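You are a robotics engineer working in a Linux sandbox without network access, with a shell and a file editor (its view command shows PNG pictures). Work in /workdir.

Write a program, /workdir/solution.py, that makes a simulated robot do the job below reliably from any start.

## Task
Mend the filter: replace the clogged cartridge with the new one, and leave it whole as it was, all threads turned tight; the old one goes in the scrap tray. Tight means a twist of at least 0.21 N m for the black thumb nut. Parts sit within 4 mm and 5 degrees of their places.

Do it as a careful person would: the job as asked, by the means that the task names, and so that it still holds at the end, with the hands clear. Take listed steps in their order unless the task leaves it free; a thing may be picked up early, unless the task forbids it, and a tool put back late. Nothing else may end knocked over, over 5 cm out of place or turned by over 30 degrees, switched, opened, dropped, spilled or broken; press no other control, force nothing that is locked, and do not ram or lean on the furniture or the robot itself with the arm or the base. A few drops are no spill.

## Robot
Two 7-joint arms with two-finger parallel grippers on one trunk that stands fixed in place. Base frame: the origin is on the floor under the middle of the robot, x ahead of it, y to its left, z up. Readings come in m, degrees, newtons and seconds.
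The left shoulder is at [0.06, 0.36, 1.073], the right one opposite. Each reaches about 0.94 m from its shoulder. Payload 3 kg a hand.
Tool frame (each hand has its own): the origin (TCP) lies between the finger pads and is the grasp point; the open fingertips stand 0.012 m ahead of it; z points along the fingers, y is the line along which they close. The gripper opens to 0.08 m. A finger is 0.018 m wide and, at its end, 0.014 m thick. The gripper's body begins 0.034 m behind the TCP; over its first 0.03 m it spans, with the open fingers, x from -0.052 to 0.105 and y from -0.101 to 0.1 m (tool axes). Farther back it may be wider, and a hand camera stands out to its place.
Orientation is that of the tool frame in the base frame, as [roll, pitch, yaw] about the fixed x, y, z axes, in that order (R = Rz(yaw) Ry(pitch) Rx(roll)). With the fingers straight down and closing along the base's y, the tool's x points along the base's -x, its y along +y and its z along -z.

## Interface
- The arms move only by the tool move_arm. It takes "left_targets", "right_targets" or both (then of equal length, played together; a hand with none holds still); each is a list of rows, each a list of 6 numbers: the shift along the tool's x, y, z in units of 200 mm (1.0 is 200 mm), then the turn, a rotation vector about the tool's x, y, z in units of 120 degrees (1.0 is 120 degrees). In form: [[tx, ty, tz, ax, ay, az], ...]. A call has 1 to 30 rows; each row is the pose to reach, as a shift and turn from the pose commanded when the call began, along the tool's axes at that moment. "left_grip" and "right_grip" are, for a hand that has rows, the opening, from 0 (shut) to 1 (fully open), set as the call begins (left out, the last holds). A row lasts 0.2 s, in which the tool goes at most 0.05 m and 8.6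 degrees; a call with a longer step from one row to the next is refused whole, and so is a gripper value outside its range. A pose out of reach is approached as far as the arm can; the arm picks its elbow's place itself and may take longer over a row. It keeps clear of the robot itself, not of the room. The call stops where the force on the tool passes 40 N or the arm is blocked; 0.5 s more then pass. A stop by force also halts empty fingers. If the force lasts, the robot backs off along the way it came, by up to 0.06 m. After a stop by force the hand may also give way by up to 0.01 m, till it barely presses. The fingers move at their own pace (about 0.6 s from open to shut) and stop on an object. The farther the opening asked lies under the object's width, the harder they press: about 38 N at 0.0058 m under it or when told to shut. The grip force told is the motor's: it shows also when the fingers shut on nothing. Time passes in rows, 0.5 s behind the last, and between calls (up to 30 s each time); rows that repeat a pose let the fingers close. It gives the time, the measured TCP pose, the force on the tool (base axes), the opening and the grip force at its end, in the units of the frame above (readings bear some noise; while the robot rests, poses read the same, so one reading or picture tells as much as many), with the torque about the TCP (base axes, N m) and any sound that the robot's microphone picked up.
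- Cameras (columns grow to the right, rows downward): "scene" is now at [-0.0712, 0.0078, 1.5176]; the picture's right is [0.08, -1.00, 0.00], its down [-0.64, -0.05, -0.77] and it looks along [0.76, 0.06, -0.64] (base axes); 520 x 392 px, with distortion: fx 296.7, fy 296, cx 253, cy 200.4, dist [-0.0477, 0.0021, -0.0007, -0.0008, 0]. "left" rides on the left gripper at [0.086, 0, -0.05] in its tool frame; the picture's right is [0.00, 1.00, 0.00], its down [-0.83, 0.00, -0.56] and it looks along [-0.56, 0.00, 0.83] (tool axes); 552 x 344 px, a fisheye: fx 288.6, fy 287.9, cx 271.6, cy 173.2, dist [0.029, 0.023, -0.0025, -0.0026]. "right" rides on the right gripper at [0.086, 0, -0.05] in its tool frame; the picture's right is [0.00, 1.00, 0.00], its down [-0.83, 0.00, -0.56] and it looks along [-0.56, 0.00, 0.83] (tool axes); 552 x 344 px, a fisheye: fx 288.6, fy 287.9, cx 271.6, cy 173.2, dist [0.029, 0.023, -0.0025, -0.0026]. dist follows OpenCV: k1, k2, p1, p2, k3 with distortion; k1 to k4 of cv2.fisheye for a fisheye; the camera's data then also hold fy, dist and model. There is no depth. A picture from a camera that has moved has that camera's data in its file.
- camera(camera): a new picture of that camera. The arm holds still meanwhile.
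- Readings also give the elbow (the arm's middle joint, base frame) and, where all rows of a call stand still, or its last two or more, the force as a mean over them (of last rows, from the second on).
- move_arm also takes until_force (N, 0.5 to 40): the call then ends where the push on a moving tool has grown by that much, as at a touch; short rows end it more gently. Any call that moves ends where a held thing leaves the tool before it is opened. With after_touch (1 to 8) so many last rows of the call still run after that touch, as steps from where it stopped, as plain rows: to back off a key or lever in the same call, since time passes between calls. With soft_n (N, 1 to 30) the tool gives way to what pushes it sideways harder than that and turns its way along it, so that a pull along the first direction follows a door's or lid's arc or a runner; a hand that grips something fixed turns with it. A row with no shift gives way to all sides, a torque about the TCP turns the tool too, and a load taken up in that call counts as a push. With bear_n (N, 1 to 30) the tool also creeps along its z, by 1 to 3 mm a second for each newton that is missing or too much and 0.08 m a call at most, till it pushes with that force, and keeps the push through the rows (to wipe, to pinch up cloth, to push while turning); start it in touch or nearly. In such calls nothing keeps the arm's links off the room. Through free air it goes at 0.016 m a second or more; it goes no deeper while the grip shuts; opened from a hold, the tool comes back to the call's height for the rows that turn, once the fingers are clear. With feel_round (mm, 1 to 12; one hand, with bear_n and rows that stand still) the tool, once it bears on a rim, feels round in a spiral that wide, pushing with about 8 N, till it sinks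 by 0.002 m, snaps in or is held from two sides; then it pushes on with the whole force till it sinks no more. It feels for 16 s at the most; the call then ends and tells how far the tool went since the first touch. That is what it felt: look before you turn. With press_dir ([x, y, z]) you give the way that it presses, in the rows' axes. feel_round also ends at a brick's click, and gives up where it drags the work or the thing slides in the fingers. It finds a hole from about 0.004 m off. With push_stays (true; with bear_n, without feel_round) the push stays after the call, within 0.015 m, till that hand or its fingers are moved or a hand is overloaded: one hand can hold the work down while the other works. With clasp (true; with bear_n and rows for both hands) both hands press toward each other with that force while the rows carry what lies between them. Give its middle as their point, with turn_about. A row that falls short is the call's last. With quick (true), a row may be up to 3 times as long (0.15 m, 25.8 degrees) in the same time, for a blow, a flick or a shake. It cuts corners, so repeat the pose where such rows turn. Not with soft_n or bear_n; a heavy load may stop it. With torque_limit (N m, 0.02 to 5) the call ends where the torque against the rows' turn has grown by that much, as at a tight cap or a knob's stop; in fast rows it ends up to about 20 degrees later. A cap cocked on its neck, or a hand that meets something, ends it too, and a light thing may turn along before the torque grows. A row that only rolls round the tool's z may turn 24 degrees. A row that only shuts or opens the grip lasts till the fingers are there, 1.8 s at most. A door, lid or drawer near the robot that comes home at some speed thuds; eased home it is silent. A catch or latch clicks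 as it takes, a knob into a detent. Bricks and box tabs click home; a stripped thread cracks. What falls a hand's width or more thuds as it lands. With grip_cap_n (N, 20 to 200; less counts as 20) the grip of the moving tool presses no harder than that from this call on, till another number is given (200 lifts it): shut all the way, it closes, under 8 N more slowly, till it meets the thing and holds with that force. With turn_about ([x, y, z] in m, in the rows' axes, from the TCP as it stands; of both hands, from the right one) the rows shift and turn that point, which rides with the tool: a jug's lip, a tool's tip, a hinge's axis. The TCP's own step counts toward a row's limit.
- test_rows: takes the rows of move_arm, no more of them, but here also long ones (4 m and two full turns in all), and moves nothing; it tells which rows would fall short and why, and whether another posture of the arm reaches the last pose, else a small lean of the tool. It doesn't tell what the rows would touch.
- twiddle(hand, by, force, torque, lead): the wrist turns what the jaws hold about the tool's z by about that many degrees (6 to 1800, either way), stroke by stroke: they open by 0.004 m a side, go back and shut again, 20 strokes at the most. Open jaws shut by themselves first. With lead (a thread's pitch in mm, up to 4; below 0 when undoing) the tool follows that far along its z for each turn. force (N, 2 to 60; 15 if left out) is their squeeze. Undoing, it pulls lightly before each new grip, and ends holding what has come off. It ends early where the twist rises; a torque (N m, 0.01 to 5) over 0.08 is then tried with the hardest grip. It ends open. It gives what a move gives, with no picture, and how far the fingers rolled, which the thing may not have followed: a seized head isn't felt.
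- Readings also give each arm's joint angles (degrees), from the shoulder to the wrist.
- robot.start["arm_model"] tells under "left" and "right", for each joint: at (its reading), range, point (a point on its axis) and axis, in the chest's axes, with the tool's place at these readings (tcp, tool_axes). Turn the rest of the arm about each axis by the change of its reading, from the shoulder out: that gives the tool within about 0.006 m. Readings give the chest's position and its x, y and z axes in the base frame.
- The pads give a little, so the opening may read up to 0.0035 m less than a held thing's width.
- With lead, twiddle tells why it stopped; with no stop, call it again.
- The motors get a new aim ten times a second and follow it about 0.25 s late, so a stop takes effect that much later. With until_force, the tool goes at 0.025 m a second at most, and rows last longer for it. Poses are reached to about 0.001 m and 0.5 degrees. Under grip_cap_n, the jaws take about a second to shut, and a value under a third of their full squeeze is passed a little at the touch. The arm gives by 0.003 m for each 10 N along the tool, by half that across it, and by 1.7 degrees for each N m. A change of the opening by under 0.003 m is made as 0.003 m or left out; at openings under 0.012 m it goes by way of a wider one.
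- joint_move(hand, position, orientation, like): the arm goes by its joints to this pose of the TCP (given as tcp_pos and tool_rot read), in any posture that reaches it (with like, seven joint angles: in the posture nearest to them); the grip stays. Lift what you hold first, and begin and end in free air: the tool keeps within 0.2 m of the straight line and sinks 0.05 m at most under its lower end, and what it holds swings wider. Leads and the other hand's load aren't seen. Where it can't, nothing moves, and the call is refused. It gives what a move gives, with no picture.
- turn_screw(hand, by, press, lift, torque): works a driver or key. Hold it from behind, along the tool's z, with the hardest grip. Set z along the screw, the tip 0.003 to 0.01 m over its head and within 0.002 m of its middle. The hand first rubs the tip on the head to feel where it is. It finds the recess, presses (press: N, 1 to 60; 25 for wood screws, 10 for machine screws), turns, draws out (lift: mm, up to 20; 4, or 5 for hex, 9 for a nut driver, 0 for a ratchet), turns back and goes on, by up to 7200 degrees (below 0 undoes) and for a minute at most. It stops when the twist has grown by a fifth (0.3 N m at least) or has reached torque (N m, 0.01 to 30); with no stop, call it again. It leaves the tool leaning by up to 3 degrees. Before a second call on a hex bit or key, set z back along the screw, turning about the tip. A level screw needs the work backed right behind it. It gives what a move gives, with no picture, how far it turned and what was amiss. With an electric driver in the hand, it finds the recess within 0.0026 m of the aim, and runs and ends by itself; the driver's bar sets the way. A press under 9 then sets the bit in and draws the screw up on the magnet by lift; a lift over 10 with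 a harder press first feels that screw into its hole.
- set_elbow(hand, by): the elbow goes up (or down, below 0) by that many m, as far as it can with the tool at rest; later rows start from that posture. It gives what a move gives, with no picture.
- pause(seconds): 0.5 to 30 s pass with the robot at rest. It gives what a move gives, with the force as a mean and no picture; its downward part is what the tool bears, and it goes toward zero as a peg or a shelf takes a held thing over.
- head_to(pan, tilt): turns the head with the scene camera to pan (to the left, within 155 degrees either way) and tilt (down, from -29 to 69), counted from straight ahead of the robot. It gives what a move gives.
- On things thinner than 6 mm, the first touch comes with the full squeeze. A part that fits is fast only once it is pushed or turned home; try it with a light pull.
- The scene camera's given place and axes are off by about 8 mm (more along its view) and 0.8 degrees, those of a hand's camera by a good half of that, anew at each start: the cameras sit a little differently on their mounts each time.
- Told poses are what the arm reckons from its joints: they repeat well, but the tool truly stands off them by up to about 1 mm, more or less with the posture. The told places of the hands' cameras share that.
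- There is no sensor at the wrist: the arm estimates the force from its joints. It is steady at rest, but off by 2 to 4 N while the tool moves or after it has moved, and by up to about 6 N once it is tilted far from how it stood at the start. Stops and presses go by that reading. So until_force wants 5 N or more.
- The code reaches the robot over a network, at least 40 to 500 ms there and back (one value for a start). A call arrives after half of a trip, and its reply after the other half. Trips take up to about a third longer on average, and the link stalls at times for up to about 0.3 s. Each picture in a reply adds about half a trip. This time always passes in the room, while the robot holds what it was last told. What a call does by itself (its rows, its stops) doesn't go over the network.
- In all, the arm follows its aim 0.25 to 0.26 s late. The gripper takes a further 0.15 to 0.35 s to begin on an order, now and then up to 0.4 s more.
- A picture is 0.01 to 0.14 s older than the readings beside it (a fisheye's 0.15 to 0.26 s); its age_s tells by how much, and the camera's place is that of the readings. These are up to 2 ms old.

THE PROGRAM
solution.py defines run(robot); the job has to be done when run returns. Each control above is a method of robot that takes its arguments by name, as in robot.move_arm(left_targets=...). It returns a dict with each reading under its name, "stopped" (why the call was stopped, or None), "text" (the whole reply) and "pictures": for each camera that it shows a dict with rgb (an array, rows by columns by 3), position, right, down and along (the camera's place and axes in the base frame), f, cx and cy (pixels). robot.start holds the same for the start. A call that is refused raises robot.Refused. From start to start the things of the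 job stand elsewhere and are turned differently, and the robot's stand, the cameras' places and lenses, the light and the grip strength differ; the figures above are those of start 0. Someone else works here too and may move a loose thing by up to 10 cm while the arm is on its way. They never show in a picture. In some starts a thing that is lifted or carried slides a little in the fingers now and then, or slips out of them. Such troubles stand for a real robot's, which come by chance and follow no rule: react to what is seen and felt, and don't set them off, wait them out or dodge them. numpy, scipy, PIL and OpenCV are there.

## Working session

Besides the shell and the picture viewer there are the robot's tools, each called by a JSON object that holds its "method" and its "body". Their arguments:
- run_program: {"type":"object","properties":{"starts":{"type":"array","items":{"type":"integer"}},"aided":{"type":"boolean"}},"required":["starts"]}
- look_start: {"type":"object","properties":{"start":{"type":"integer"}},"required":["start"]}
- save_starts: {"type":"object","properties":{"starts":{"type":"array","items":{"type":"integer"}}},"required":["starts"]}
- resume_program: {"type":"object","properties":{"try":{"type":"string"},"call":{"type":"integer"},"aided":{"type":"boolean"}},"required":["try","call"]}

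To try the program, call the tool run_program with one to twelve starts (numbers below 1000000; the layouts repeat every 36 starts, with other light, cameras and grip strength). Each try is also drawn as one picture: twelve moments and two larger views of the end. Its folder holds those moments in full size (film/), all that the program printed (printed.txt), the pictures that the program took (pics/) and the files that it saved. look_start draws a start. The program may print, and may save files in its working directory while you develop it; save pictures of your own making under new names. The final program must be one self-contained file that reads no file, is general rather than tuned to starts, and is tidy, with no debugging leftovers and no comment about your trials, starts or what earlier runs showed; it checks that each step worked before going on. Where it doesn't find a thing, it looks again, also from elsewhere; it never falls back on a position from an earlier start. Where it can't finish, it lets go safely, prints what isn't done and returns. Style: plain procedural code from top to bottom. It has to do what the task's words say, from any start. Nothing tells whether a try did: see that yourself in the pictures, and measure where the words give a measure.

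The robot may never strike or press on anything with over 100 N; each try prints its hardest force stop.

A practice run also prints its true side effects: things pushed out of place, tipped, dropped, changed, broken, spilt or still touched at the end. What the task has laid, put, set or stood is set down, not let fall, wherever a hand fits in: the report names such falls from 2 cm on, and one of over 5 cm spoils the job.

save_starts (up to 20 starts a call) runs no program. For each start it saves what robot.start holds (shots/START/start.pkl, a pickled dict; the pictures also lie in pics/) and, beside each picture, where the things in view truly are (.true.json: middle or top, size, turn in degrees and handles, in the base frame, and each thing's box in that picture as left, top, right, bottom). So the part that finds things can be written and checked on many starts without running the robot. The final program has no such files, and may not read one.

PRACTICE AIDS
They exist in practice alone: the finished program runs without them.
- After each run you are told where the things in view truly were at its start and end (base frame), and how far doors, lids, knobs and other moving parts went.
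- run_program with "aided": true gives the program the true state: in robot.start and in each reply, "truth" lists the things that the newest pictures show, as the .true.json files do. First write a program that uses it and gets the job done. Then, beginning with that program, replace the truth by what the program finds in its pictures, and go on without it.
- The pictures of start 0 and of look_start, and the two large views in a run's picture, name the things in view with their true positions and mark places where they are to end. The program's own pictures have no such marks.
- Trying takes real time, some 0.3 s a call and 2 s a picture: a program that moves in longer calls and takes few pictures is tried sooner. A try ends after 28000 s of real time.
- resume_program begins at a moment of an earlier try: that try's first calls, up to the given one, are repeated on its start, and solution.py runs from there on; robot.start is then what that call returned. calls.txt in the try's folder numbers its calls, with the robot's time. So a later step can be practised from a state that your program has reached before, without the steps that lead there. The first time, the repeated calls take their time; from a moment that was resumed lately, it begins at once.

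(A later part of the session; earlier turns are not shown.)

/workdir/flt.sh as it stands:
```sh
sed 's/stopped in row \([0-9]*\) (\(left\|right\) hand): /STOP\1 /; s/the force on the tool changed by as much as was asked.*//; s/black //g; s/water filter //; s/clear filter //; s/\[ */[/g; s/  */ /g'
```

```bash
cd /workdir; for s in 0 3 4 5 6 8 10 11 12 14 16 17; do echo == $s; cat runs/008_start$s/printed.txt | sed "s/'stops so far: [^']*',\? \?//; s/ (the readings are from after the stop)//; s/; the commanded pose is now the measured one//; s/the force on the tool passed its limit at/LIMIT/" | grep -v '^!! [0-9.]* \[\]' | grep -A1 '^!!' | grep -v 'rolled\|torque grew\|^--\|^turn\|^ t \|^ *\[(' | sh flt.sh | sed 's/ W .*//' | cut -c1-150 | head -14; done
```

```text
== 0
!! 169.6 ['STOP8 LIMIT 40 N']
 at t 170.4 [0.7529, -0.0239, 0.926] [-198.9 56.7] F [-2.6, -1.7, 23.6] gap 0.0638 0.0 q [64 61 -58 90 -53 -23 -86]
!! TIPPED {'name': 'clogged cartridge', 'centre': [0.637, 0.163, 1.038], 'size': [0.042, 0.04, 0.052], 'yaw': 4.0, 'tilt': 30, 'foot_top_z': [1.001, 1
!! 179.7 ['heard: thud', ]
stopped
== 3
!! 124.3 ['STOP9 LIMIT 41 N']
!! 127.8 ['STOP2 LIMIT 40 N']
 low t 127.8 [0.7605, -0.2843, 1.1167] [183.7 57.2] F [-2.2, 0.1, -1.6] gap 0.0576 31.7 q [-8 14 6 109 -85 -3 -100]
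!! 132.9 ['heard: thud', ]
 released t 132.9 [0.7608, -0.2839, 1.1155] [183.7 57.6] F [-4.2, 4.1, -0.7] gap 0.0794 0.1 q [-7 15 6 108 -89 -3 -96]
!! 308.3 ['STOP7 LIMIT 40 N']
over housing t 308.3 [0.7448, -0.2917, 1.0632] [185.2 56.8] F [-0.7, 1.3, 0.7] gap 0.08 0.1 q [-3 19 4 100 -145 -6 -38]
!! TIPPED {'name': 'housing', 'centre': [0.669, -0.28, 0.879], 'size': [0.058, 0.057, 0.11], 'yaw': -31.0, 'tilt': 90, 'foot_top_z': [0.839, 0.919]}
!! 310.2 ['STOP3 the arm was blocked']
stopped
== 4
== 5
== 6
== 8
!! 151.4 ['STOP1 LIMIT 40 N']
 down t 151.4 [0.6272, 0.13, 0.8645] [-180.1 57. ] F [-1.3, 0.8, -1.8] gap 0.0398 40.8 q [47 27 -23 122 -139 24 -15]
== 10
!! 113.9 ['STOP9 LIMIT 40 N']
!! 115.5 ['stopped (right hand): LIMIT 40 N']
!! SLID housing [0.0036 -0. 0.0061] gap 0.0576 [0.759 -0.3337 1.1023]
!! 117.2 ['STOP1 LIMIT 40 N']
 low t 117.2 [0.7579, -0.3341, 1.0989] [182.5 55.8] F [-7.5, -2.3, -4.4] gap 0.0576 39.5 q [-5 16 -2 111 -80 -9 -105]
!! SLID housing [-0.0034 -0.001 -0.0056] gap 0.0576 [0.7594 -0.3347 1.0989]
!! 121.8 ['heard: thud', ]
 released t 121.8 [0.7594, -0.3347, 1.0989] [182.4 56.1] F [-3.5, -1.5, 1.6] gap 0.0796 0.1 q [-2 16 -6 109 -85 -9 -100]
!! 289.3 ['STOP7 LIMIT 40 N']
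over housing t 289.3 [0.7576, -0.3384, 1.0597] [181.1 56.3] F [-4.0, -3.5, 2.8] gap 0.0796 0.1 q [-3 21 -1 97 -147 -7 -35]
!! 290.9 ['STOP4 LIMIT 40 N']
!! 292.1 ['STOP3 LIMIT 40 N']
 at t 292.1 [0.7602, -0.3377, 0.9819] [180.2 57. ] F [-3.4, -4.0, 2.9] gap 0.0796 0.1 q [-23 27 23 103 -147 6 -43]
!! SLID housing [-0.0004 0.0013 -0.1287] gap 0.0 [0.7608 -0.3372 1.1103]
== 11
!! 201.6 ['STOP5 the held thing left the tool']
 lifted t 201.6 [0.6646, -0.0844, 0.9496] [190. 57.1] F [0.8, -0.3, 0.9] gap 0.0213 0.0 q [41 23 -18 112 -142 12 -24]
!! SLID new [0.0005 -0.0014 -0.0584] gap 0.0 [0.6649 -0.0848 0.9493]
!! LOST new [0.665 -0.086 0.876]
!! SLID new [0.0014 0.0025 -0. ] gap 0.0408 [0.6648 -0.0847 1.0601]
on new t 219.3 [0.7155, 0.1002, 1.0451] [215. 57.1] F [0.5, -0.1, 0.1] gap 0.0408 40.2 q [53 48 -41 70 -103 -26 -56]
!! MOVED late nut [0.606 0.2 0.865] [0.664 0.209 0.859]
!! MOVED nut [0.606 0.2 0.865] [0.664 0.209 0.859]
== 12
!! 114.3 ['STOP9 LIMIT 40 N']
!! 115.2 ['stopped (right hand): LIMIT 40 N']
!! SLID housing [0.0021 -0.0015 0.0041] gap 0.0576 [0.7632 -0.3339 1.1108]
!! 117.0 ['STOP3 LIMIT 40 N']
 low t 117.0 [0.7637, -0.3346, 1.0884] [180.4 57. ] F [-2.3, 3.1, -3.4] gap 0.0576 38.1 q [-6 18 -1 104 -108 -6 -76]
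!! 118.3 ['STOP1 LIMIT 40 N']
 down t 118.3 [0.7636, -0.3345, 1.0795] [180.2 57.1] F [-1.6, 0.2, -3.8] gap 0.0576 37.9 q [-9 19 3 103 -114 -5 -70]
!! SLID housing [-0.0019 -0.001 -0.0043] gap 0.0576 [0.7641 -0.3339 1.0801]
!! 121.4 ['heard: thud', ]
 released t 121.4 [0.7641, -0.334, 1.0799] [180.2 57.1] F [-1.2, 1.4, -2.7] gap 0.0796 0.1 q [-9 19 4 102 -115 -5 -69]
!! 276.5 ['STOP7 LIMIT 40 N']
over housing t 276.5 [0.7553, -0.3391, 1.0601] [180.9 56.9] F [-3.3, 1.9, -1.0] gap 0.08 0.0 q [-3 20 0 98 -148 -6 -34]
!! TIPPED {'name': 'housing', 'centre': [0.835, -0.349, 0.879], 'size': [0.058, 0.057, 0.11], 'yaw': -102.0, 'tilt': 90, 'foot_top_z': [0.845, 0.913]}
stopped
== 14
!! 141.1 ['heard: thud', 'STOP4 the held thing left the tool']
 low t 141.1 [0.6759, 0.2297, 0.954] [-179.9 57.2] F [-1.0, -1.9, 0.8] gap 0.0 29.6 q [24 17 -13 119 -149 14 -21]
!! SLID disc [0.004 0.015 -0.0092] gap 0.0 [0.6763 0.2299 0.8763]
!! LOST disc [0.679 0.245 0.856]
stopped
== 16
!! 203.9 ['heard: thud']
== 17
```

```bash
cd /workdir && ls && cat dev/lib1.py && cat dev/exp2.py && cat dev/cam.py && cat summ.py mont.py flt.sh
```

```text
dev
flt.sh
m1.png
mont.py
pics
runs
shots
solution.py
start0
summ.py
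t.py
import numpy as np, cv2
from scipy.spatial.transform import Rotation as Rot
CAM_AT=np.array([0.086,0,-0.05])
DOWN=np.diag([-1.,1,-1])
S={}
def Rz(a): return Rot.from_euler('z',a,degrees=True).as_matrix()
def Ry(a): return Rot.from_euler('y',a,degrees=True).as_matrix()
def ori(a,t): return Rz(a)@Ry(t)@DOWN
def note(r):
    if 'left_tcp_pos' in r:
        S['r']=r
        x=r['text'].split('head pan')[1].split('\n')[1:]
        x=[l for l in x if l and 'changed by as much' not in l and not l.startswith('truth')]
        if x: print('!!',r['time'],x)
    return r
def pose(h):
    r=S['r']; return np.array(r[h+'_tcp_pos']),Rot.from_euler('xyz',r[h+'_tool_rot'],degrees=True).as_matrix()
def fk(h,q):
    m=S['model'][h]; R=np.eye(3); t=np.zeros(3); pts=[]
    for i in range(7):
        p=np.array(m['point'][i]); pts.append(R@p+t)
        r=Rot.from_rotvec(np.array(m['axis'][i])*np.radians(q[i]-m['at'][i])).as_matrix()
        t=R@(p-r@p)+t; R=R@r
    return np.array(pts)+[0,0,1.073]
def angles(h):
    p,R=pose(h); a=np.degrees(np.arctan2(-R[0,1],R[1,1]))
    t=np.degrees(np.arctan2(R[2,0],-R[2,2]))
    q7=S['r'][h+'_joint angles'][6]
    guess=(30-q7)*(1 if h=='right' else -1)
    a+=360*round((guess-a)/360)
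    return a,t
def show(h,tag=''):
    r=S['r']; q=r[h+'_joint angles']; P=fk(h,q)
    print(tag,'t',r['time'],r[h+'_tcp_pos'],np.round(angles(h),1),'F',r[h+'_contact_force'],'gap',r[h+'_finger_gap'],r[h+'_gripper_force'],'q',np.round(q).astype(int),'W',P[4].round(2),'E',P[3].round(2),r['stopped'] or '')
def go(robot,h,P=None,a=None,t=None,grip=None,step=0.035,astep=8,hold=0,**kw):
    while True:
        p,r=pose(h); a0,t0=angles(h)
        P=p if P is None else np.array(P,float); a=a0 if a is None else a; t=t0 if t is None else t
        n=max(1,int(np.ceil(max(np.linalg.norm(P-p)/step,np.hypot(a-a0,t-t0)/astep))))
        m=min(n,20 if abs(a-a0)>150 else 30-hold)
        rows=[]
        for k in range(1,m+1):
            f=k/n
            rows.append(list(r.T@(P-p)*f/0.2)+list(Rot.from_matrix(r.T@ori(a0+(a-a0)*f,t0+(t-t0)*f)).as_rotvec(degrees=True)/120))
        args={h+'_targets':rows+[rows[-1]]*hold}
        if grip is not None: args[h+'_grip']=grip
        out=note(robot.move_arm(**args,**kw))
        if n==m or out['stopped']: return out
def grip(robot,h,g,n=1,**kw):
    return note(robot.move_arm(**{h+'_targets':[[0]*6]*n,h+'_grip':g},**kw))
def truth(r):
    return {t['name']:t for t in r.get('truth',[])}
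def tshow(robot,h,*names):
    r=robot.camera(camera=h); T=truth(r)
    print('    ',[(n,T[n].get('centre'),T[n].get('yaw'),T[n].get('tilt')) for n in T if any(k in n for k in names)])
    return T
def begin(robot):
    note(robot.start)
    if 'arm_model' in robot.start: S['model']=robot.start['arm_model']
    else: S['model']=MODEL
MODEL= {'left': {'at': [13.82, -15.18, 9.41, 116.84, 2.54, 78.21, 22.34], 'range': [[-164.0, 164.0], [-99.0, 99.0], [-164.0, 164.0], [6.0, 174.0], [-164.0, 164.0], [-33.0, 179.0], [-209.0, 119.0]], 'point': [[0.06, 0.36, 0.0], [0.06, 0.36, 0.0], [-0.0203, 0.3798, 0.305], [0.0527, 0.3479, 0.3263], [0.4145, 0.1949, 0.3281], [0.4145, 0.1949, 0.3281], [0.4957, 0.1614, 0.221]], 'axis': [[0.0, 0.0, -1.0], [0.239, 0.971, 0.0], [0.2542, -0.0626, -0.9651], [0.389, 0.9203, 0.0428], [-0.9049, 0.3729, 0.2054], [0.3809, 0.9246, -0.0006], [0.0013, 0.0001, 1.0]], 'slides': [False, False, False, False, False, False, False], 'tcp': [0.4956, 0.1614, 0.121], 'tool_axes': [[-1.0, 0.0009, 0.0013], [0.0009, 1.0, -0.0001], [-0.0013, -0.0001, -1.0]]}, 'right': {'at': [4.91, -5.77, 5.7, 109.43, 0.53, 76.36, 10.45], 'range': [[-164.0, 164.0], [-99.0, 99.0], [-164.0, 164.0], [6.0, 174.0], [-164.0, 164.0], [-33.0, 179.0], [-209.0, 119.0]], 'point': [[0.06, -0.36, 0.0], [0.06, -0.36, 0.0], [0.0284, -0.3627, 0.3144], [0.109, -0.3476, 0.3226], [0.495, -0.2756, 0.312], [0.495, -0.2756, 0.312], [0.5815, -0.2597, 0.2049]], 'axis': [[0.0, 0.0, 1.0], [-0.0856, 0.9963, 0.0], [-0.1001, -0.0086, 0.9949], [-0.1836, 0.983, -0.01], [0.9555, 0.1761, -0.2366], [-0.1814, 0.9834, -0.0009], [-0.0005, -0.001, -1.0]], 'slides': [False, False, False, False, False, False, False], 'tcp': [0.5814, -0.2598, 0.1049], 'tool_axes': [[-1.0, -0.0001, 0.0005], [-0.0001, 1.0, -0.001], [-0.0005, -0.001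, -1.0]]}}
TH=57
def settle(robot,h,P,a,t,n=3):
    for k in range(n):
        p,R=pose(h); a0,t0=angles(h)
        if np.linalg.norm(p-P)<0.0003 and abs(a-a0)<0.3 and abs(t-t0)<0.2: break
        go(robot,h,P,a,t)
def roll(robot,h,deg,g,dz=0.0,wait=1,**kw):
    n=int(np.ceil(abs(deg)/23.5))
    rows=[[0]*6]*wait+[[0,0,-dz*k/n/0.2,0,0,-deg*k/n/120] for k in range(1,n+1)]
    return note(robot.move_arm(**{h+'_targets':rows,h+'_grip':g},**kw))
def room(h):
    q=S['r'][h+'_joint angles'][6]
    return (q+195,105-q) if h=='right' else (105-q,q+195)
def al(h,psi): return psi+(180 if h=='right' else -180)
def dirv(psi): return np.array([np.cos(np.radians(psi)),np.sin(np.radians(psi)),0])
def up(robot,h,z,**kw):
    p,_=pose(h); return go(robot,h,[p[0],p[1],z],**kw)
def pick(robot,h,xy,z,psi,w,name,zs,t=TH,a=None):
    a=al(h,psi) if a is None else a
    P=np.array([xy[0],xy[1],z])
    go(robot,h,[P[0],P[1],zs],a,t,grip=min(1,(w+0.024)/0.08)); show(h,'over '+name)
    for k in range(4):
        c=where(robot,h,name)
        off=-0.003*dirv(psi) if name=='housing' else 0*P
        if np.linalg.norm((c+off-P)[:2])>0.003:
            print('!! MOVED',name,P,c); P[:2]=(c+off)[:2]; go(robot,h,[P[0],P[1],zs],a,t); continue
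        go(robot,h,P+[0,0,0.004],a,t,step=0.02); settle(robot,h,P,a,t,1); show(h,' at')
        c=where(robot,h,name)
        if np.linalg.norm((c+off-P)[:2])>0.003:
            print('!! MOVED late',name,P,c); up(robot,h,zs); continue
        grip(robot,h,0); show(h,' gripped')
        G=pose(h)[0]; S['rel']=c-G
        r=up(robot,h,{'housing':1.11,'nut':1.03,'disc':1.03}.get(name,1.06),step=0.015); show(h,' lifted')
        if held(robot,h,name,True): return G
        grip(robot,h,min(1,(w+0.024)/0.08)); up(robot,h,zs)
    raise SystemExit
def where(robot,h,name):
    for c in (h,'scene'):
        T=tshow(robot,c,name)
        for n in T:
            if name in n and 'centre' in T[n]:
                if T[n]['tilt']>20: print('!! TIPPED',T[n]); up(robot,h,1.15,grip=1); robot.camera(camera=h); robot.camera(camera='scene'); raise Stop
                return np.array(T[n]['centre'])
    print('!! NOT SEEN',name); raise Stop
class Stop(Exception): pass
def held(robot,h,name,again=False):
    if S['r']['stopped'] or S['r'][h+'_finger_gap']<0.02: note(robot.pause(seconds=1))
    c=where(robot,h,name); d=c-pose(h)[0]-S['rel']
    if np.linalg.norm(d)>0.0028: print('!! SLID',name,d.round(4),'gap',S['r'][h+'_finger_gap'],pose(h)[0])
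    if S['r'][h+'_finger_gap']>0.02: S['rel']=c-pose(h)[0]; return True
    print('!! LOST',name,c)
    if again: return False
    raise Stop
def release(robot,h,w):
    grip(robot,h,min(1,(w+0.024)/0.08))
def place(robot,h,xy,z,psi,w,name,zs,t=TH,a=None):
    a=al(h,psi) if a is None else a
    P=np.array([xy[0],xy[1],z])
    go(robot,h,[P[0],P[1],zs],a,t); held(robot,h,name)
    go(robot,h,P+[0,0,0.006],a,t,step=0.025); show(h,' low')
    go(robot,h,P-[0,0,0.004],a,t,until_force=6); show(h,' down')
    held(robot,h,name); release(robot,h,w); show(h,' released')
    up(robot,h,zs)
def puton(robot,h,P,a,t,below,w,name,zs):
    go(robot,h,[P[0],P[1],max(zs,1.012+below)],a,t)
    Q=np.array([P[0],P[1],1.004+below])
    go(robot,h,Q,a,t); settle(robot,h,Q,a,t); show(h,'on '+name)
    held(robot,h,name)
    r=go(robot,h,Q-[0,0,0.015],a,t,until_force=6); show(h,' tip')
    if r['stopped']:
        tshow(robot,h,name,'base')
        R=pose(h)[1]
        r=note(robot.move_arm(**{h+'_targets':[[0]*6]*3},bear_n=8,feel_round=4,press_dir=list(R.T@[0,0,-1]))); show(h,' felt'); print(r['text'].split('head pan')[1])
        tshow(robot,h,name,'base')
    p=pose(h)[0]
    r=go(robot,h,[p[0],p[1],P[2]-0.004],a,t,until_force=8); show(h,' seat')
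    release(robot,h,w); tshow(robot,h,name,'base'); show(h,' released')
def run(robot):
    try: job(robot)
    except Stop: print('stopped')
def job(robot):
    begin(robot)
    T=truth(robot.start)
    F=np.array(T['clear filter housing']['centre']); F[2]=0; yaw=T['clear filter housing']['yaw']+90
    X,Y=dirv(yaw),dirv(yaw+90)
    N=np.array(T['new cartridge']['centre']); N[2]=0
    rel=lambda x,y:F+x*X+y*Y
    SH={'left':np.array([0.06,0.36,0]),'right':np.array([0.06,-0.36,0])}
    az=lambda h,P:np.degrees(np.arctan2(*(P-SH[h])[[1,0]]))
    home={'left':[0.58,0.36,1.1],'right':[0.55,-0.3,1.1]}
    h='left' if F[1]>0.01 else 'right'; o='right' if h=='left' else 'left'; hn=h
    go(robot,o,home[o],al(o,0),TH); show(o,'home')
    go(robot,h,F+[0,0,1.05],0,0,grip=0.55); tshow(robot,h,'nut')
    go(robot,h,F+[0,0,0.999],0,0); settle(robot,h,F+[0,0,0.999],0,0); show(h)
    tot=0
    for k in range(10):
        roll(robot,h,-room(h)[1],0.55); show(h,'back')
        d=room(h)[0]; r=roll(robot,h,d,0,0.00125*d/360); tot+=d; show(h,f'turn {tot:.0f}')
        if tot>1700:
            p=pose(h)[0]; r=go(robot,h,p+[0,0,0.008],until_force=6); show(h,'pull')
            if not r['stopped']: break
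            go(robot,h,p)
    tshow(robot,h,'nut','base')
    up(robot,h,1.04); S['rel']=np.array([0,0,-0.006]); held(robot,h,'nut')
    Pn=rel(-0.11,0.1) if h=='left' else rel(-0.115,-0.06)
    place(robot,h,Pn,0.865,0,0.032,'nut',1.04,t=0,a=0)
    if h=='left': go(robot,h,home[h],al(h,0),TH)
    else: go(robot,h,F-0.1*X+[0,0,1.08],al(h,20),TH)
    ny=(N-F)@Y; nx=(N-F)@X
    Ph=rel(0.06,-0.2) if nx<-0.03 else (rel(0.05,-0.29) if ny>-0.2 else rel(0.07,-0.115))
    psi=az('right',F)
    Gh=pick(robot,'right',F-0.003*dirv(psi),0.967,psi,0.056,'housing',1.06)
    ps=az('right',Ph)
    place(robot,'right',Ph-0.003*dirv(ps),0.943,ps,0.056,'housing',1.11)
    go(robot,'right',home['right'],al('right',0),TH)
    pl=az('left',F)+10
    Pd,Pb=rel(-0.09,0.18),rel(-0.09,0.26)
    Gd=pick(robot,'left',F,0.981,pl,0.04,'disc',1.06);
    place(robot,'left',Pd,0.865,0,0.04,'disc',1.03)
    Gb=pick(robot,'left',F,0.954,pl,0.04,'block',1.06);
    place(robot,'left',Pb,0.878,0,0.04,'block',1.05)
    Go=pick(robot,'left',F,0.915,pl,0.04,'clogged',1.06);
    place(robot,'left',where(robot,'left','tray'),0.895,yaw,0.04,'clogged',1.06)
    go(robot,'left',home['left'],al('left',0),TH)
    go(robot,'right',[F[0],F[1],1.06],al('right',psi),TH); tshow(robot,'right','new','base')
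    pick(robot,'right',N,0.891,min(az('right',N),10),0.04,'new',1.0);
    puton(robot,'right',F+[0,0,0.915],al('right',psi),TH,0.041,0.04,'new',1.06); up(robot,'right',1.08)
    go(robot,'right',home['right'],al('right',0),TH)
    pick(robot,'left',Pb,0.878,0,0.04,'block',1.0); up(robot,'left',1.05)
    puton(robot,'left',Gb,al('left',pl),TH,0.028,0.04,'block',1.05); up(robot,'left',1.05)
    pick(robot,'left',Pd,0.865,0,0.04,'disc',1.0); up(robot,'left',1.05)
    puton(robot,'left',Gd,al('left',pl),TH,0.015,0.04,'disc',1.04); up(robot,'left',1.05)
    go(robot,'left',home['left'],al('left',0),TH)
    pick(robot,'right',Ph-0.003*dirv(ps),0.943,ps,0.056,'housing',1.06); up(robot,'right',1.11)
    puton(robot,'right',Gh,al('right',psi),TH,0.093,0.056,'housing',1.11); up(robot,'right',1.06)
    h=hn
    go(robot,'right',home['right'],al('right',0),TH)
    note(robot.joint_move(hand=h,position=[0.5,0.3 if h=='left' else -0.25,1.12],orientation=[180,0,180],like=[10,-10,5,115,0,75,15])); show(h,'reset')
    pick(robot,h,Pn,0.865,0,0.032,'nut',0.96,t=0,a=0); up(robot,h,1.03)
    go(robot,h,F+[0,0,1.03],0,0); roll(robot,h,room(h)[0],0); a=angles(h)[0]
    Q=F+[0,0,1.018]; go(robot,h,Q,a,0); settle(robot,h,Q,a,0); held(robot,h,'nut')
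    r=go(robot,h,F+[0,0,0.999],a,0,until_force=6); show(h,'nut on'); tshow(robot,h,'nut')
    tot=0
    for k in range(6):
        d=room(h)[1]; r=roll(robot,h,-d,0,-0.00125*d/360,torque_limit=0.2); tot+=d; show(h,f'turn {tot:.0f}'); print(r[h+'_ft_torque'])
        if k in(0,5): tshow(robot,h,'nut')
        if r['stopped']: break
        roll(robot,h,room(h)[0],0.55)
    for k in range(2):
        r=note(robot.twiddle(hand=h,by=720,force=20,torque=0.3,lead=1.25)); show(h); print(r['text'].split('head pan')[1])
        tshow(robot,h,'nut','base')
        if r['stopped']: break
    up(robot,h,1.06,grip=0.7)
    tshow(robot,h,'nut','base','cartridge','housing')
import numpy as np, cv2, json
def load(path):
    c=json.load(open(path.replace('.png','.json')))
    for k in ('position','right','down','along','dist'): c[k]=np.array(c[k],float)
    c['rgb']=cv2.imread(path)[:,:,::-1].copy(); return c
def axes(c):
    M=np.array([c['right'],c['down'],c['along']]); u,s,v=np.linalg.svd(M); return u@v
def proj(c,P):
    q=(np.asarray(P,float)-c['position'])@axes(c).T
    x,y,z=q[...,0],q[...,1],q[...,2]; k=c['dist']
    if c['model']=='fisheye':
        r=np.hypot(x,y)+1e-12; t=np.arctan2(r,z); t2=t*t
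        d=t*(1+t2*(k[0]+t2*(k[1]+t2*(k[2]+t2*k[3]))))/r
        u,v=x*d,y*d
    else:
        x=x/z;y=y/z;r2=x*x+y*y;d=1+r2*(k[0]+r2*(k[1]+r2*k[4]))
        u=x*d+2*k[2]*x*y+k[3]*(r2+2*x*x); v=y*d+k[2]*(r2+2*y*y)+2*k[3]*x*y
    return np.stack([c['cx']+c['f']*u,c['cy']+c['fy']*v],-1)
def ray(c,uv):
    uv=np.asarray(uv,float).reshape(-1,1,2); K=np.array([[c['f'],0,c['cx']],[0,c['fy'],c['cy']],[0,0,1]])
    n=cv2.fisheye.undistortPoints(uv,K,c['dist']) if c['model']=='fisheye' else cv2.undistortPoints(uv,K,c['dist'])
    d=np.c_[n.reshape(-1,2),np.ones(len(n))]@axes(c); return d/np.linalg.norm(d,axis=1,keepdims=True)
def rectify(c,O,U,V,w,h,res):
    a,b=np.meshgrid((np.arange(w)-w/2)*res,(np.arange(h)-h/2)*res)
    P=np.array(O)+a[...,None]*np.array(U)+b[...,None]*np.array(V)
    m=proj(c,P).astype(np.float32)
    return cv2.remap(c['rgb'],m[...,0],m[...,1],cv2.INTER_CUBIC)
import json,pickle,numpy as np
def truth(s):
    T={}
    for c in ['scene','left','right']:
        for t in json.load(open(f'shots/{s}/pics/000_{c}.true.json'))['things']:
            T.setdefault(t['name'],t)
    return T
if __name__=='__main__':
  names=set()
  for s in range(36):
    T=truth(s); names|=set(T)
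    g=lambda n:(T[n].get('centre',T[n].get('top')) if n in T else None)
    f=np.array(g('black thumb nut') or g('clear filter housing'));yaw=T['filter scrap']['yaw'] if 'filter scrap' in T else T['clear filter housing']['yaw']
    a=np.radians(yaw+90);R=np.array([[np.cos(a),np.sin(a)],[-np.sin(a),np.cos(a)]])
    rel=lambda n:None if g(n) is None else (R@(np.array(g(n))-f)[:2]).round(3).tolist()
    print(s,f[:2],yaw,'new',g('new cartridge'),rel('new cartridge'),'tray',rel('filter scrap'),'leaf',rel('water filter leaflet'),'bot',rel('water bottle with pump'))
  print(names)
  for s in range(36):
    for n,t in truth(s).items():
        if 'size' not in t: print(s,t)
import sys,cv2,numpy as np
def mont(files,out,cols=3,scale=1.0,labels=None):
    ims=[cv2.imread(f) if isinstance(f,str) else f for f in files]
    ims=[cv2.resize(i,None,fx=scale,fy=scale,interpolation=cv2.INTER_CUBIC if scale>1 else cv2.INTER_AREA) for i in ims]
    h=max(i.shape[0] for i in ims);w=max(i.shape[1] for i in ims)
    rows=(len(ims)+cols-1)//cols
    M=np.zeros((rows*h,cols*w,3),np.uint8)
    for k,i in enumerate(ims):
        r,c=divmod(k,cols)
        M[r*h:r*h+i.shape[0],c*w:c*w+i.shape[1]]=i
        lab=labels[k] if labels else (files[k][-28:] if isinstance(files[k],str) else str(k))
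        cv2.putText(M,str(lab),(c*w+3,r*h+14),0,0.45,(0,255,255),1)
    cv2.imwrite(out,M)
if __name__=='__main__':
    mont(sys.argv[4:],sys.argv[1],int(sys.argv[2]),float(sys.argv[3]))
sed 's/stopped in row \([0-9]*\) (\(left\|right\) hand): /STOP\1 /; s/the force on the tool changed by as much as was asked.*//; s/black //g; s/water filter //; s/clear filter //; s/\[ */[/g; s/  */ /g'
```

View /workdir/start0/pics/000_scene.png

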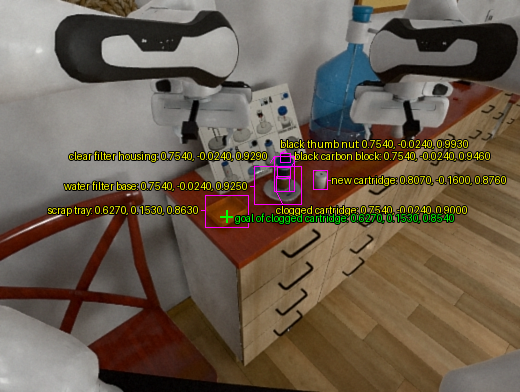

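```bash
cd /workdir && python3 mont.py m1.png 3 1.0 $(for s in 1 13 18 27; do for c in scene left right; do echo shots/$s/pics/000_$c.png; done; done) && ls runs runs/008_start5 runs/008_start5/pics | head -120 | tr '\n' ' ' && python3 summ.py | head -37
```

```text
runs: 003_start2 004_start1 005_start1 006_start1 007_start2 007_start7 007_start9 008_start0 008_start10 008_start11 008_start12 008_start14 008_start16 008_start17 008_start3 008_start4 008_start5 008_start6 008_start8  runs/008_start5: calls.txt film film.png pics printed.txt solution.py  runs/008_start5/pics: 000_left.json 000_left.png 000_right.json 000_right.png 000_scene.json 000_scene.png 005_left.json 005_left.png 041_left.json 041_left.png 043_left.json 043_left.png 045_left.json 045_left.png 051_left.json 051_left.png 058_right.json 058_right.png 062_right.json 062_right.png 066_right.json 066_right.png 068_right.json 068_right.png 073_right.json 073_right.png 079_left.json 079_left.png 082_left.json 082_left.png 086_left.json 086_left.png 088_left.json 088_left.png 093_left.json 093_left.png 098_left.json 098_left.png 101_left.json 101_left.png 104_left.json 104_left.png 107_left.json 107_left.png 112_left.json 112_left.png 116_left.json 116_left.png 120_left.json 120_left.png 123_left.json 123_left.png 124_left.json 124_left.png 126_left.json 126_left.png 131_left.json 131_left.png 137_right.json 137_right.png 139_right.json 139_right.png 142_right.json 142_right.png 146_right.json 146_right.png 152_right.json 152_right.png 157_right.json 157_right.png 161_left.json 161_left.png 165_left.json 165_left.png 168_left.json 168_left.png 172_left.json 172_left.png 177_left.json 177_left.png 180_left.json 180_left.png 183_left.json 183_left.png 187_left.json 187_left.png 194_left.json 194_left.png 198_left.json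 198_left.png 0 [ 0.754 -0.024] -45.0 new [0.807, -0.16, 0.876] [-0.059, -0.134] tray [0.035, 0.215] leaf None bot None
1 [ 0.716 -0.05 ] -90.0 new [0.774, -0.188, 0.876] [0.058, -0.138] tray [0.035, 0.215] leaf None bot [0.082, -0.47]
2 [ 0.766 -0.05 ] -90.0 new [0.665, -0.222, 0.876] [-0.101, -0.172] tray [0.035, 0.215] leaf [0.191, -0.034] bot [0.082, -0.47]
3 [0.716 0.   ] -90.0 new [0.74, -0.146, 0.876] [0.024, -0.146] tray [0.035, 0.215] leaf None bot None
4 [ 0.716 -0.05 ] -90.0 new [0.639, -0.256, 0.876] [-0.077, -0.206] tray [0.035, 0.215] leaf None bot [0.082, -0.47]
5 [0.716 0.05 ] -90.0 new [0.72, -0.171, 0.876] [0.004, -0.221] tray [0.035, 0.215] leaf None bot None
6 [0.766 0.05 ] -90.0 new [0.688, -0.082, 0.876] [-0.078, -0.132] tray [0.035, 0.215] leaf None bot None
7 [ 0.716 -0.05 ] -90.0 new [0.658, -0.199, 0.876] [-0.058, -0.149] tray [0.035, 0.215] leaf None bot [0.082, -0.47]
8 [ 0.716 -0.05 ] -90.0 new [0.66, -0.197, 0.876] [-0.056, -0.147] tray [0.035, 0.215] leaf None bot None
9 [0.766 0.1  ] -90.0 new [0.672, -0.042, 0.876] [-0.094, -0.142] tray [0.035, 0.215] leaf None bot [0.082, -0.47]
10 [ 0.716 -0.05 ] -90.0 new [0.76, -0.213, 0.876] [0.044, -0.163] tray [0.035, 0.215] leaf None bot None
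11 [0.716 0.1  ] -90.0 new [0.665, -0.085, 0.876] [-0.051, -0.185] tray [0.035, 0.215] leaf None bot [0.082, -0.47]
12 [ 0.716 -0.05 ] -90.0 new [0.717, -0.172, 0.876] [0.001, -0.122] tray [0.035, 0.215] leaf [0.197, -0.029] bot [0.082, -0.47]
13 [0.716 0.1  ] -90.0 new [0.795, -0.185, 0.876] [0.079, -0.285] tray [0.035, 0.215] leaf None bot [0.082, -0.47]
14 [0.766 0.05 ] -90.0 new [0.8, -0.192, 0.876] [0.034, -0.242] tray [0.035, 0.215] leaf None bot [0.082, -0.47]
15 [0.766 0.05 ] -90.0 new [0.83, -0.215, 0.876] [0.064, -0.265] tray [0.035, 0.215] leaf None bot None
16 [ 0.716 -0.05 ] -90.0 new [0.652, -0.186, 0.876] [-0.064, -0.136] tray [0.035, 0.215] leaf None bot None
17 [ 0.716 -0.05 ] -90.0 new [0.654, -0.213, 0.876] [-0.062, -0.163] tray [0.035, 0.215] leaf None bot [0.082, -0.47]
18 [ 0.716 -0.05 ] -90.0 new [0.87, -0.316, 0.876] [0.154, -0.266] tray [0.035, 0.215] leaf None bot [0.082, -0.47]
19 [0.716 0.   ] -90.0 new [0.747, -0.201, 0.876] [0.031, -0.201] tray [0.035, 0.215] leaf None bot [0.082, -0.47]
20 [0.766 0.05 ] -90.0 new [0.696, -0.103, 0.876] [-0.07, -0.153] tray [0.035, 0.215] leaf None bot None
21 [ 0.716 -0.05 ] -90.0 new [0.679, -0.188, 0.876] [-0.037, -0.138] tray [0.035, 0.215] leaf None bot None
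22 [0.766 0.1  ] -90.0 new [0.673, -0.048, 0.876] [-0.093, -0.148] tray [0.035, 0.215] leaf None bot [0.082, -0.47]
23 [ 0.716 -0.05 ] -90.0 new [0.699, -0.238, 0.876] [-0.017, -0.188] tray [0.035, 0.215] leaf None bot [0.082, -0.47]
24 [0.766 0.1  ] -90.0 new [0.804, -0.06, 0.876] [0.038, -0.16] tray [0.035, 0.215] leaf None bot [0.082, -0.47]
25 [0.716 0.1  ] -90.0 new [0.767, -0.049, 0.876] [0.051, -0.149] tray [0.035, 0.215] leaf [0.206, -0.043] bot [0.082, -0.47]
26 [ 0.716 -0.05 ] -90.0 new [0.753, -0.19, 0.876] [0.037, -0.14] tray [0.035, 0.215] leaf None bot [0.082, -0.47]
27 [0.716 0.05 ] -90.0 new [0.645, -0.073, 0.876] [-0.071, -0.123] tray [0.035, 0.215] leaf None bot [0.082, -0.47]
28 [0.716 0.05 ] -90.0 new [0.782, -0.143, 0.876] [0.066, -0.193] tray [0.035, 0.215] leaf None bot None
29 [0.766 0.05 ] -90.0 new [0.743, -0.077, 0.876] [-0.023, -0.127] tray [0.035, 0.215] leaf None bot None
30 [ 0.716 -0.05 ] -90.0 new [0.754, -0.178, 0.876] [0.038, -0.128] tray [0.035, 0.215] leaf None bot None
31 [0.766 0.05 ] -90.0 new [0.821, -0.136, 0.876] [0.055, -0.186] tray [0.035, 0.215] leaf None bot [0.082, -0.47]
32 [0.716 0.05 ] -90.0 new [0.715, -0.147, 0.876] [-0.001, -0.197] tray [0.035, 0.215] leaf None bot [0.082, -0.47]
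33 [0.716 0.05 ] -90.0 new [0.66, -0.13, 0.876] [-0.056, -0.18] tray [0.035, 0.215] leaf None bot None
34 [ 0.716 -0.05 ] -90.0 new [0.638, -0.241, 0.876] [-0.078, -0.191] tray [0.035, 0.215] leaf None bot [0.082, -0.47]
35 [0.716 0.1  ] -90.0 new [0.728, -0.078, 0.876] [0.012, -0.178] tray [0.035, 0.215] leaf None bot [0.082, -0.47]
{'clear filter housing', 'scrap tray', 'blue sealing disc', 'black thumb nut', 'water filter leaflet', 'water bottle with pump', 'filter scrap', 'water bottle pump', 'clogged cartridge', 'new cartridge', 'water filter base', 'black carbon block'}
```

View /workdir/m1.png

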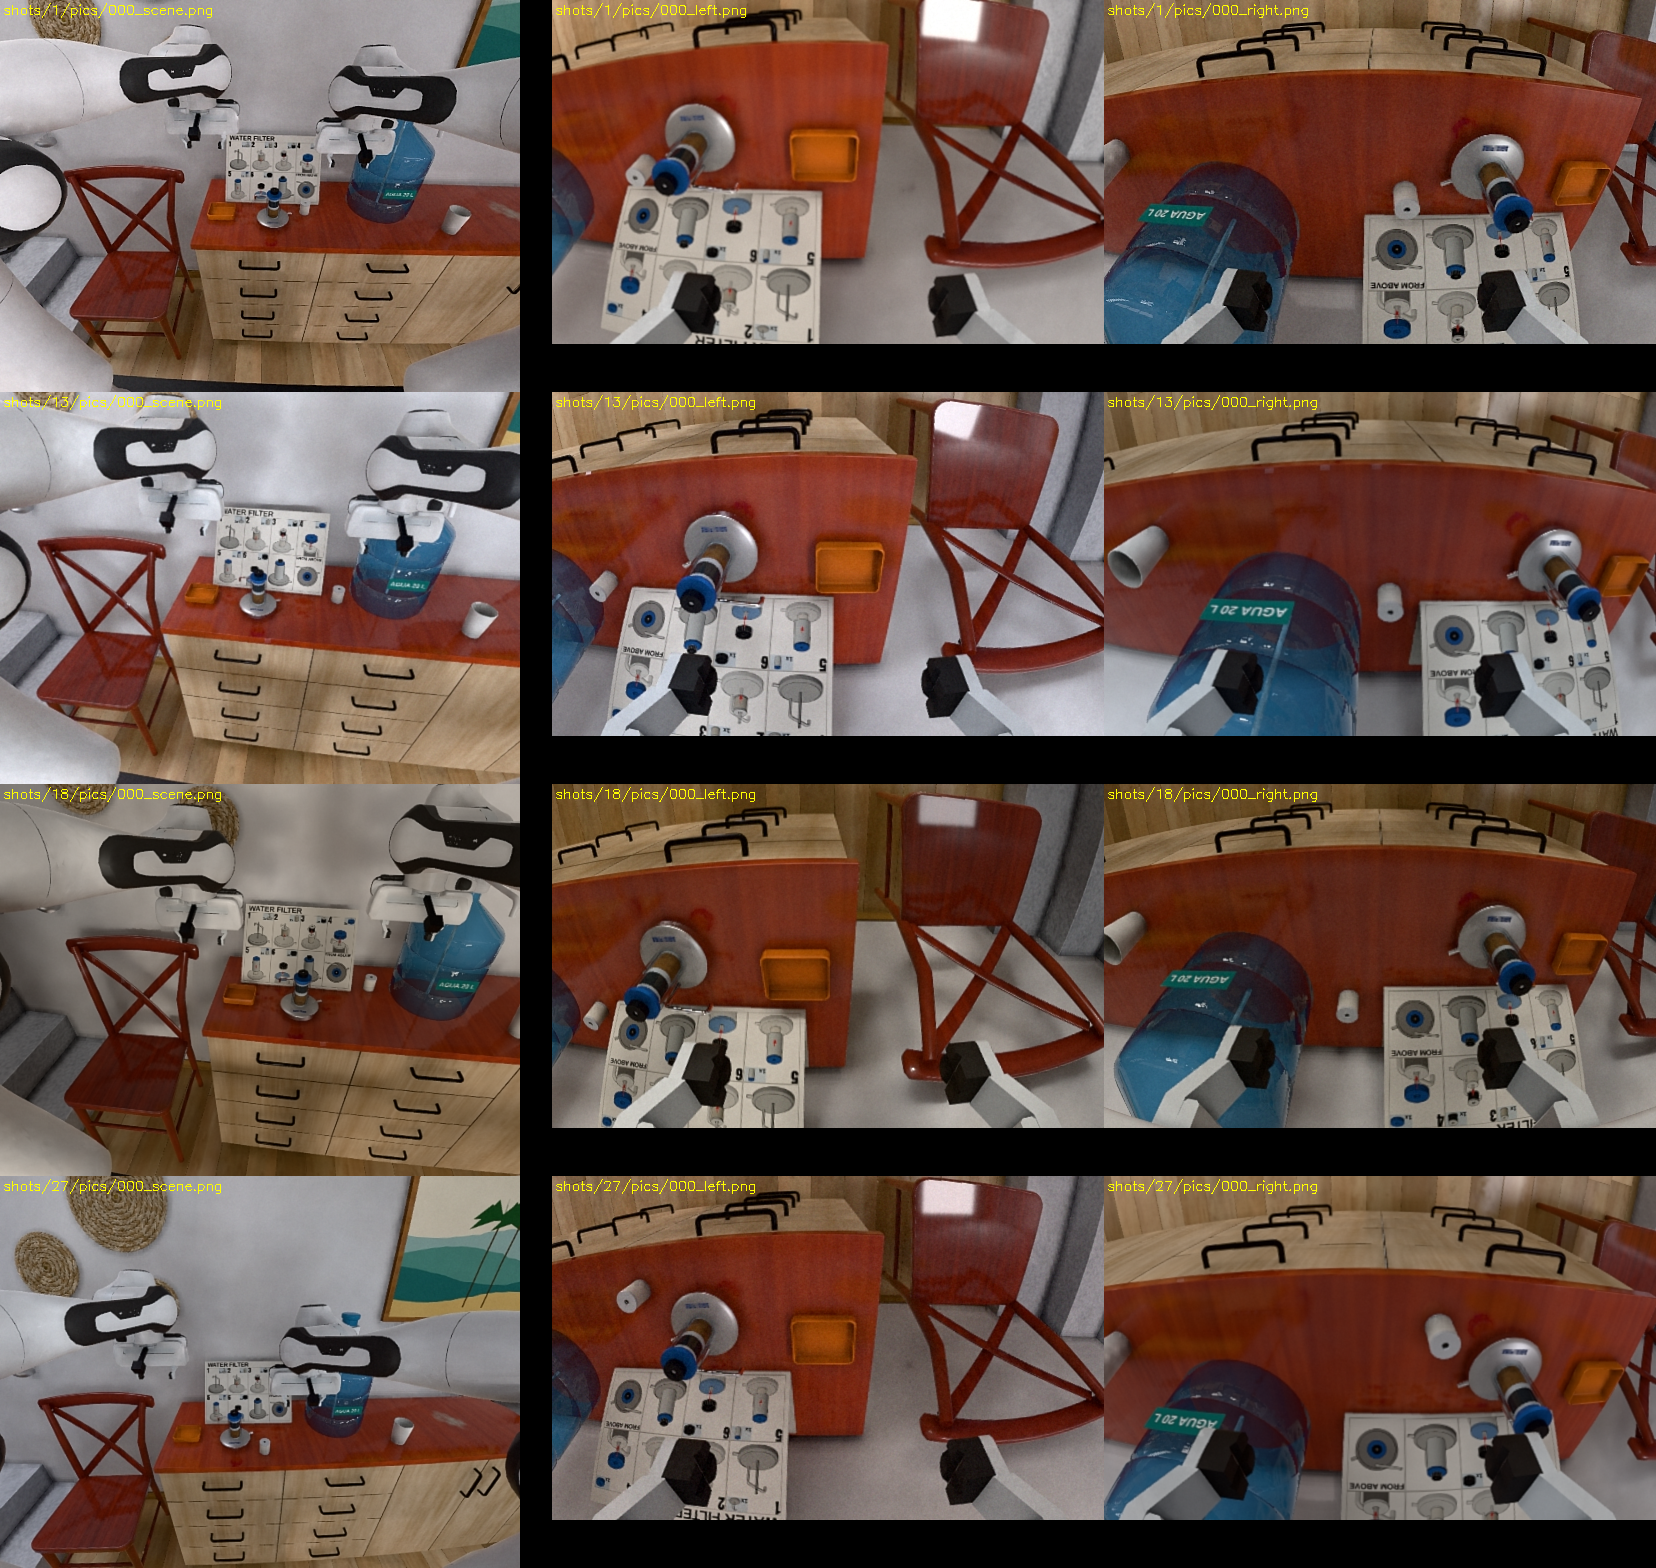

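```bash
cd /workdir && python3 mont.py m1.png 4 0.8 $(ls runs/008_start5/pics/*.png | grep -v 000_ | head -24) && python3 mont.py m2.png 4 0.8 $(ls runs/008_start5/pics/*.png | grep -v 000_ | tail -n +25); cat runs/008_start5/pics/082_left.json; ls runs/008_start5/pics | wc -l
```

```text
{"position": [0.719, 0.0498, 1.0803], "right": [-0.2625, -0.965, 0.0078], "down": [-0.8888, 0.2387, -0.3912], "along": [0.3756, -0.1096, -0.9203], "f": 288.6, "cx": 271.6, "cy": 173.2, "fy": 287.9, "dist": [0.029, 0.023, -0.0025, -0.0026], "model": "fisheye", "age_s": 0.178}118
```

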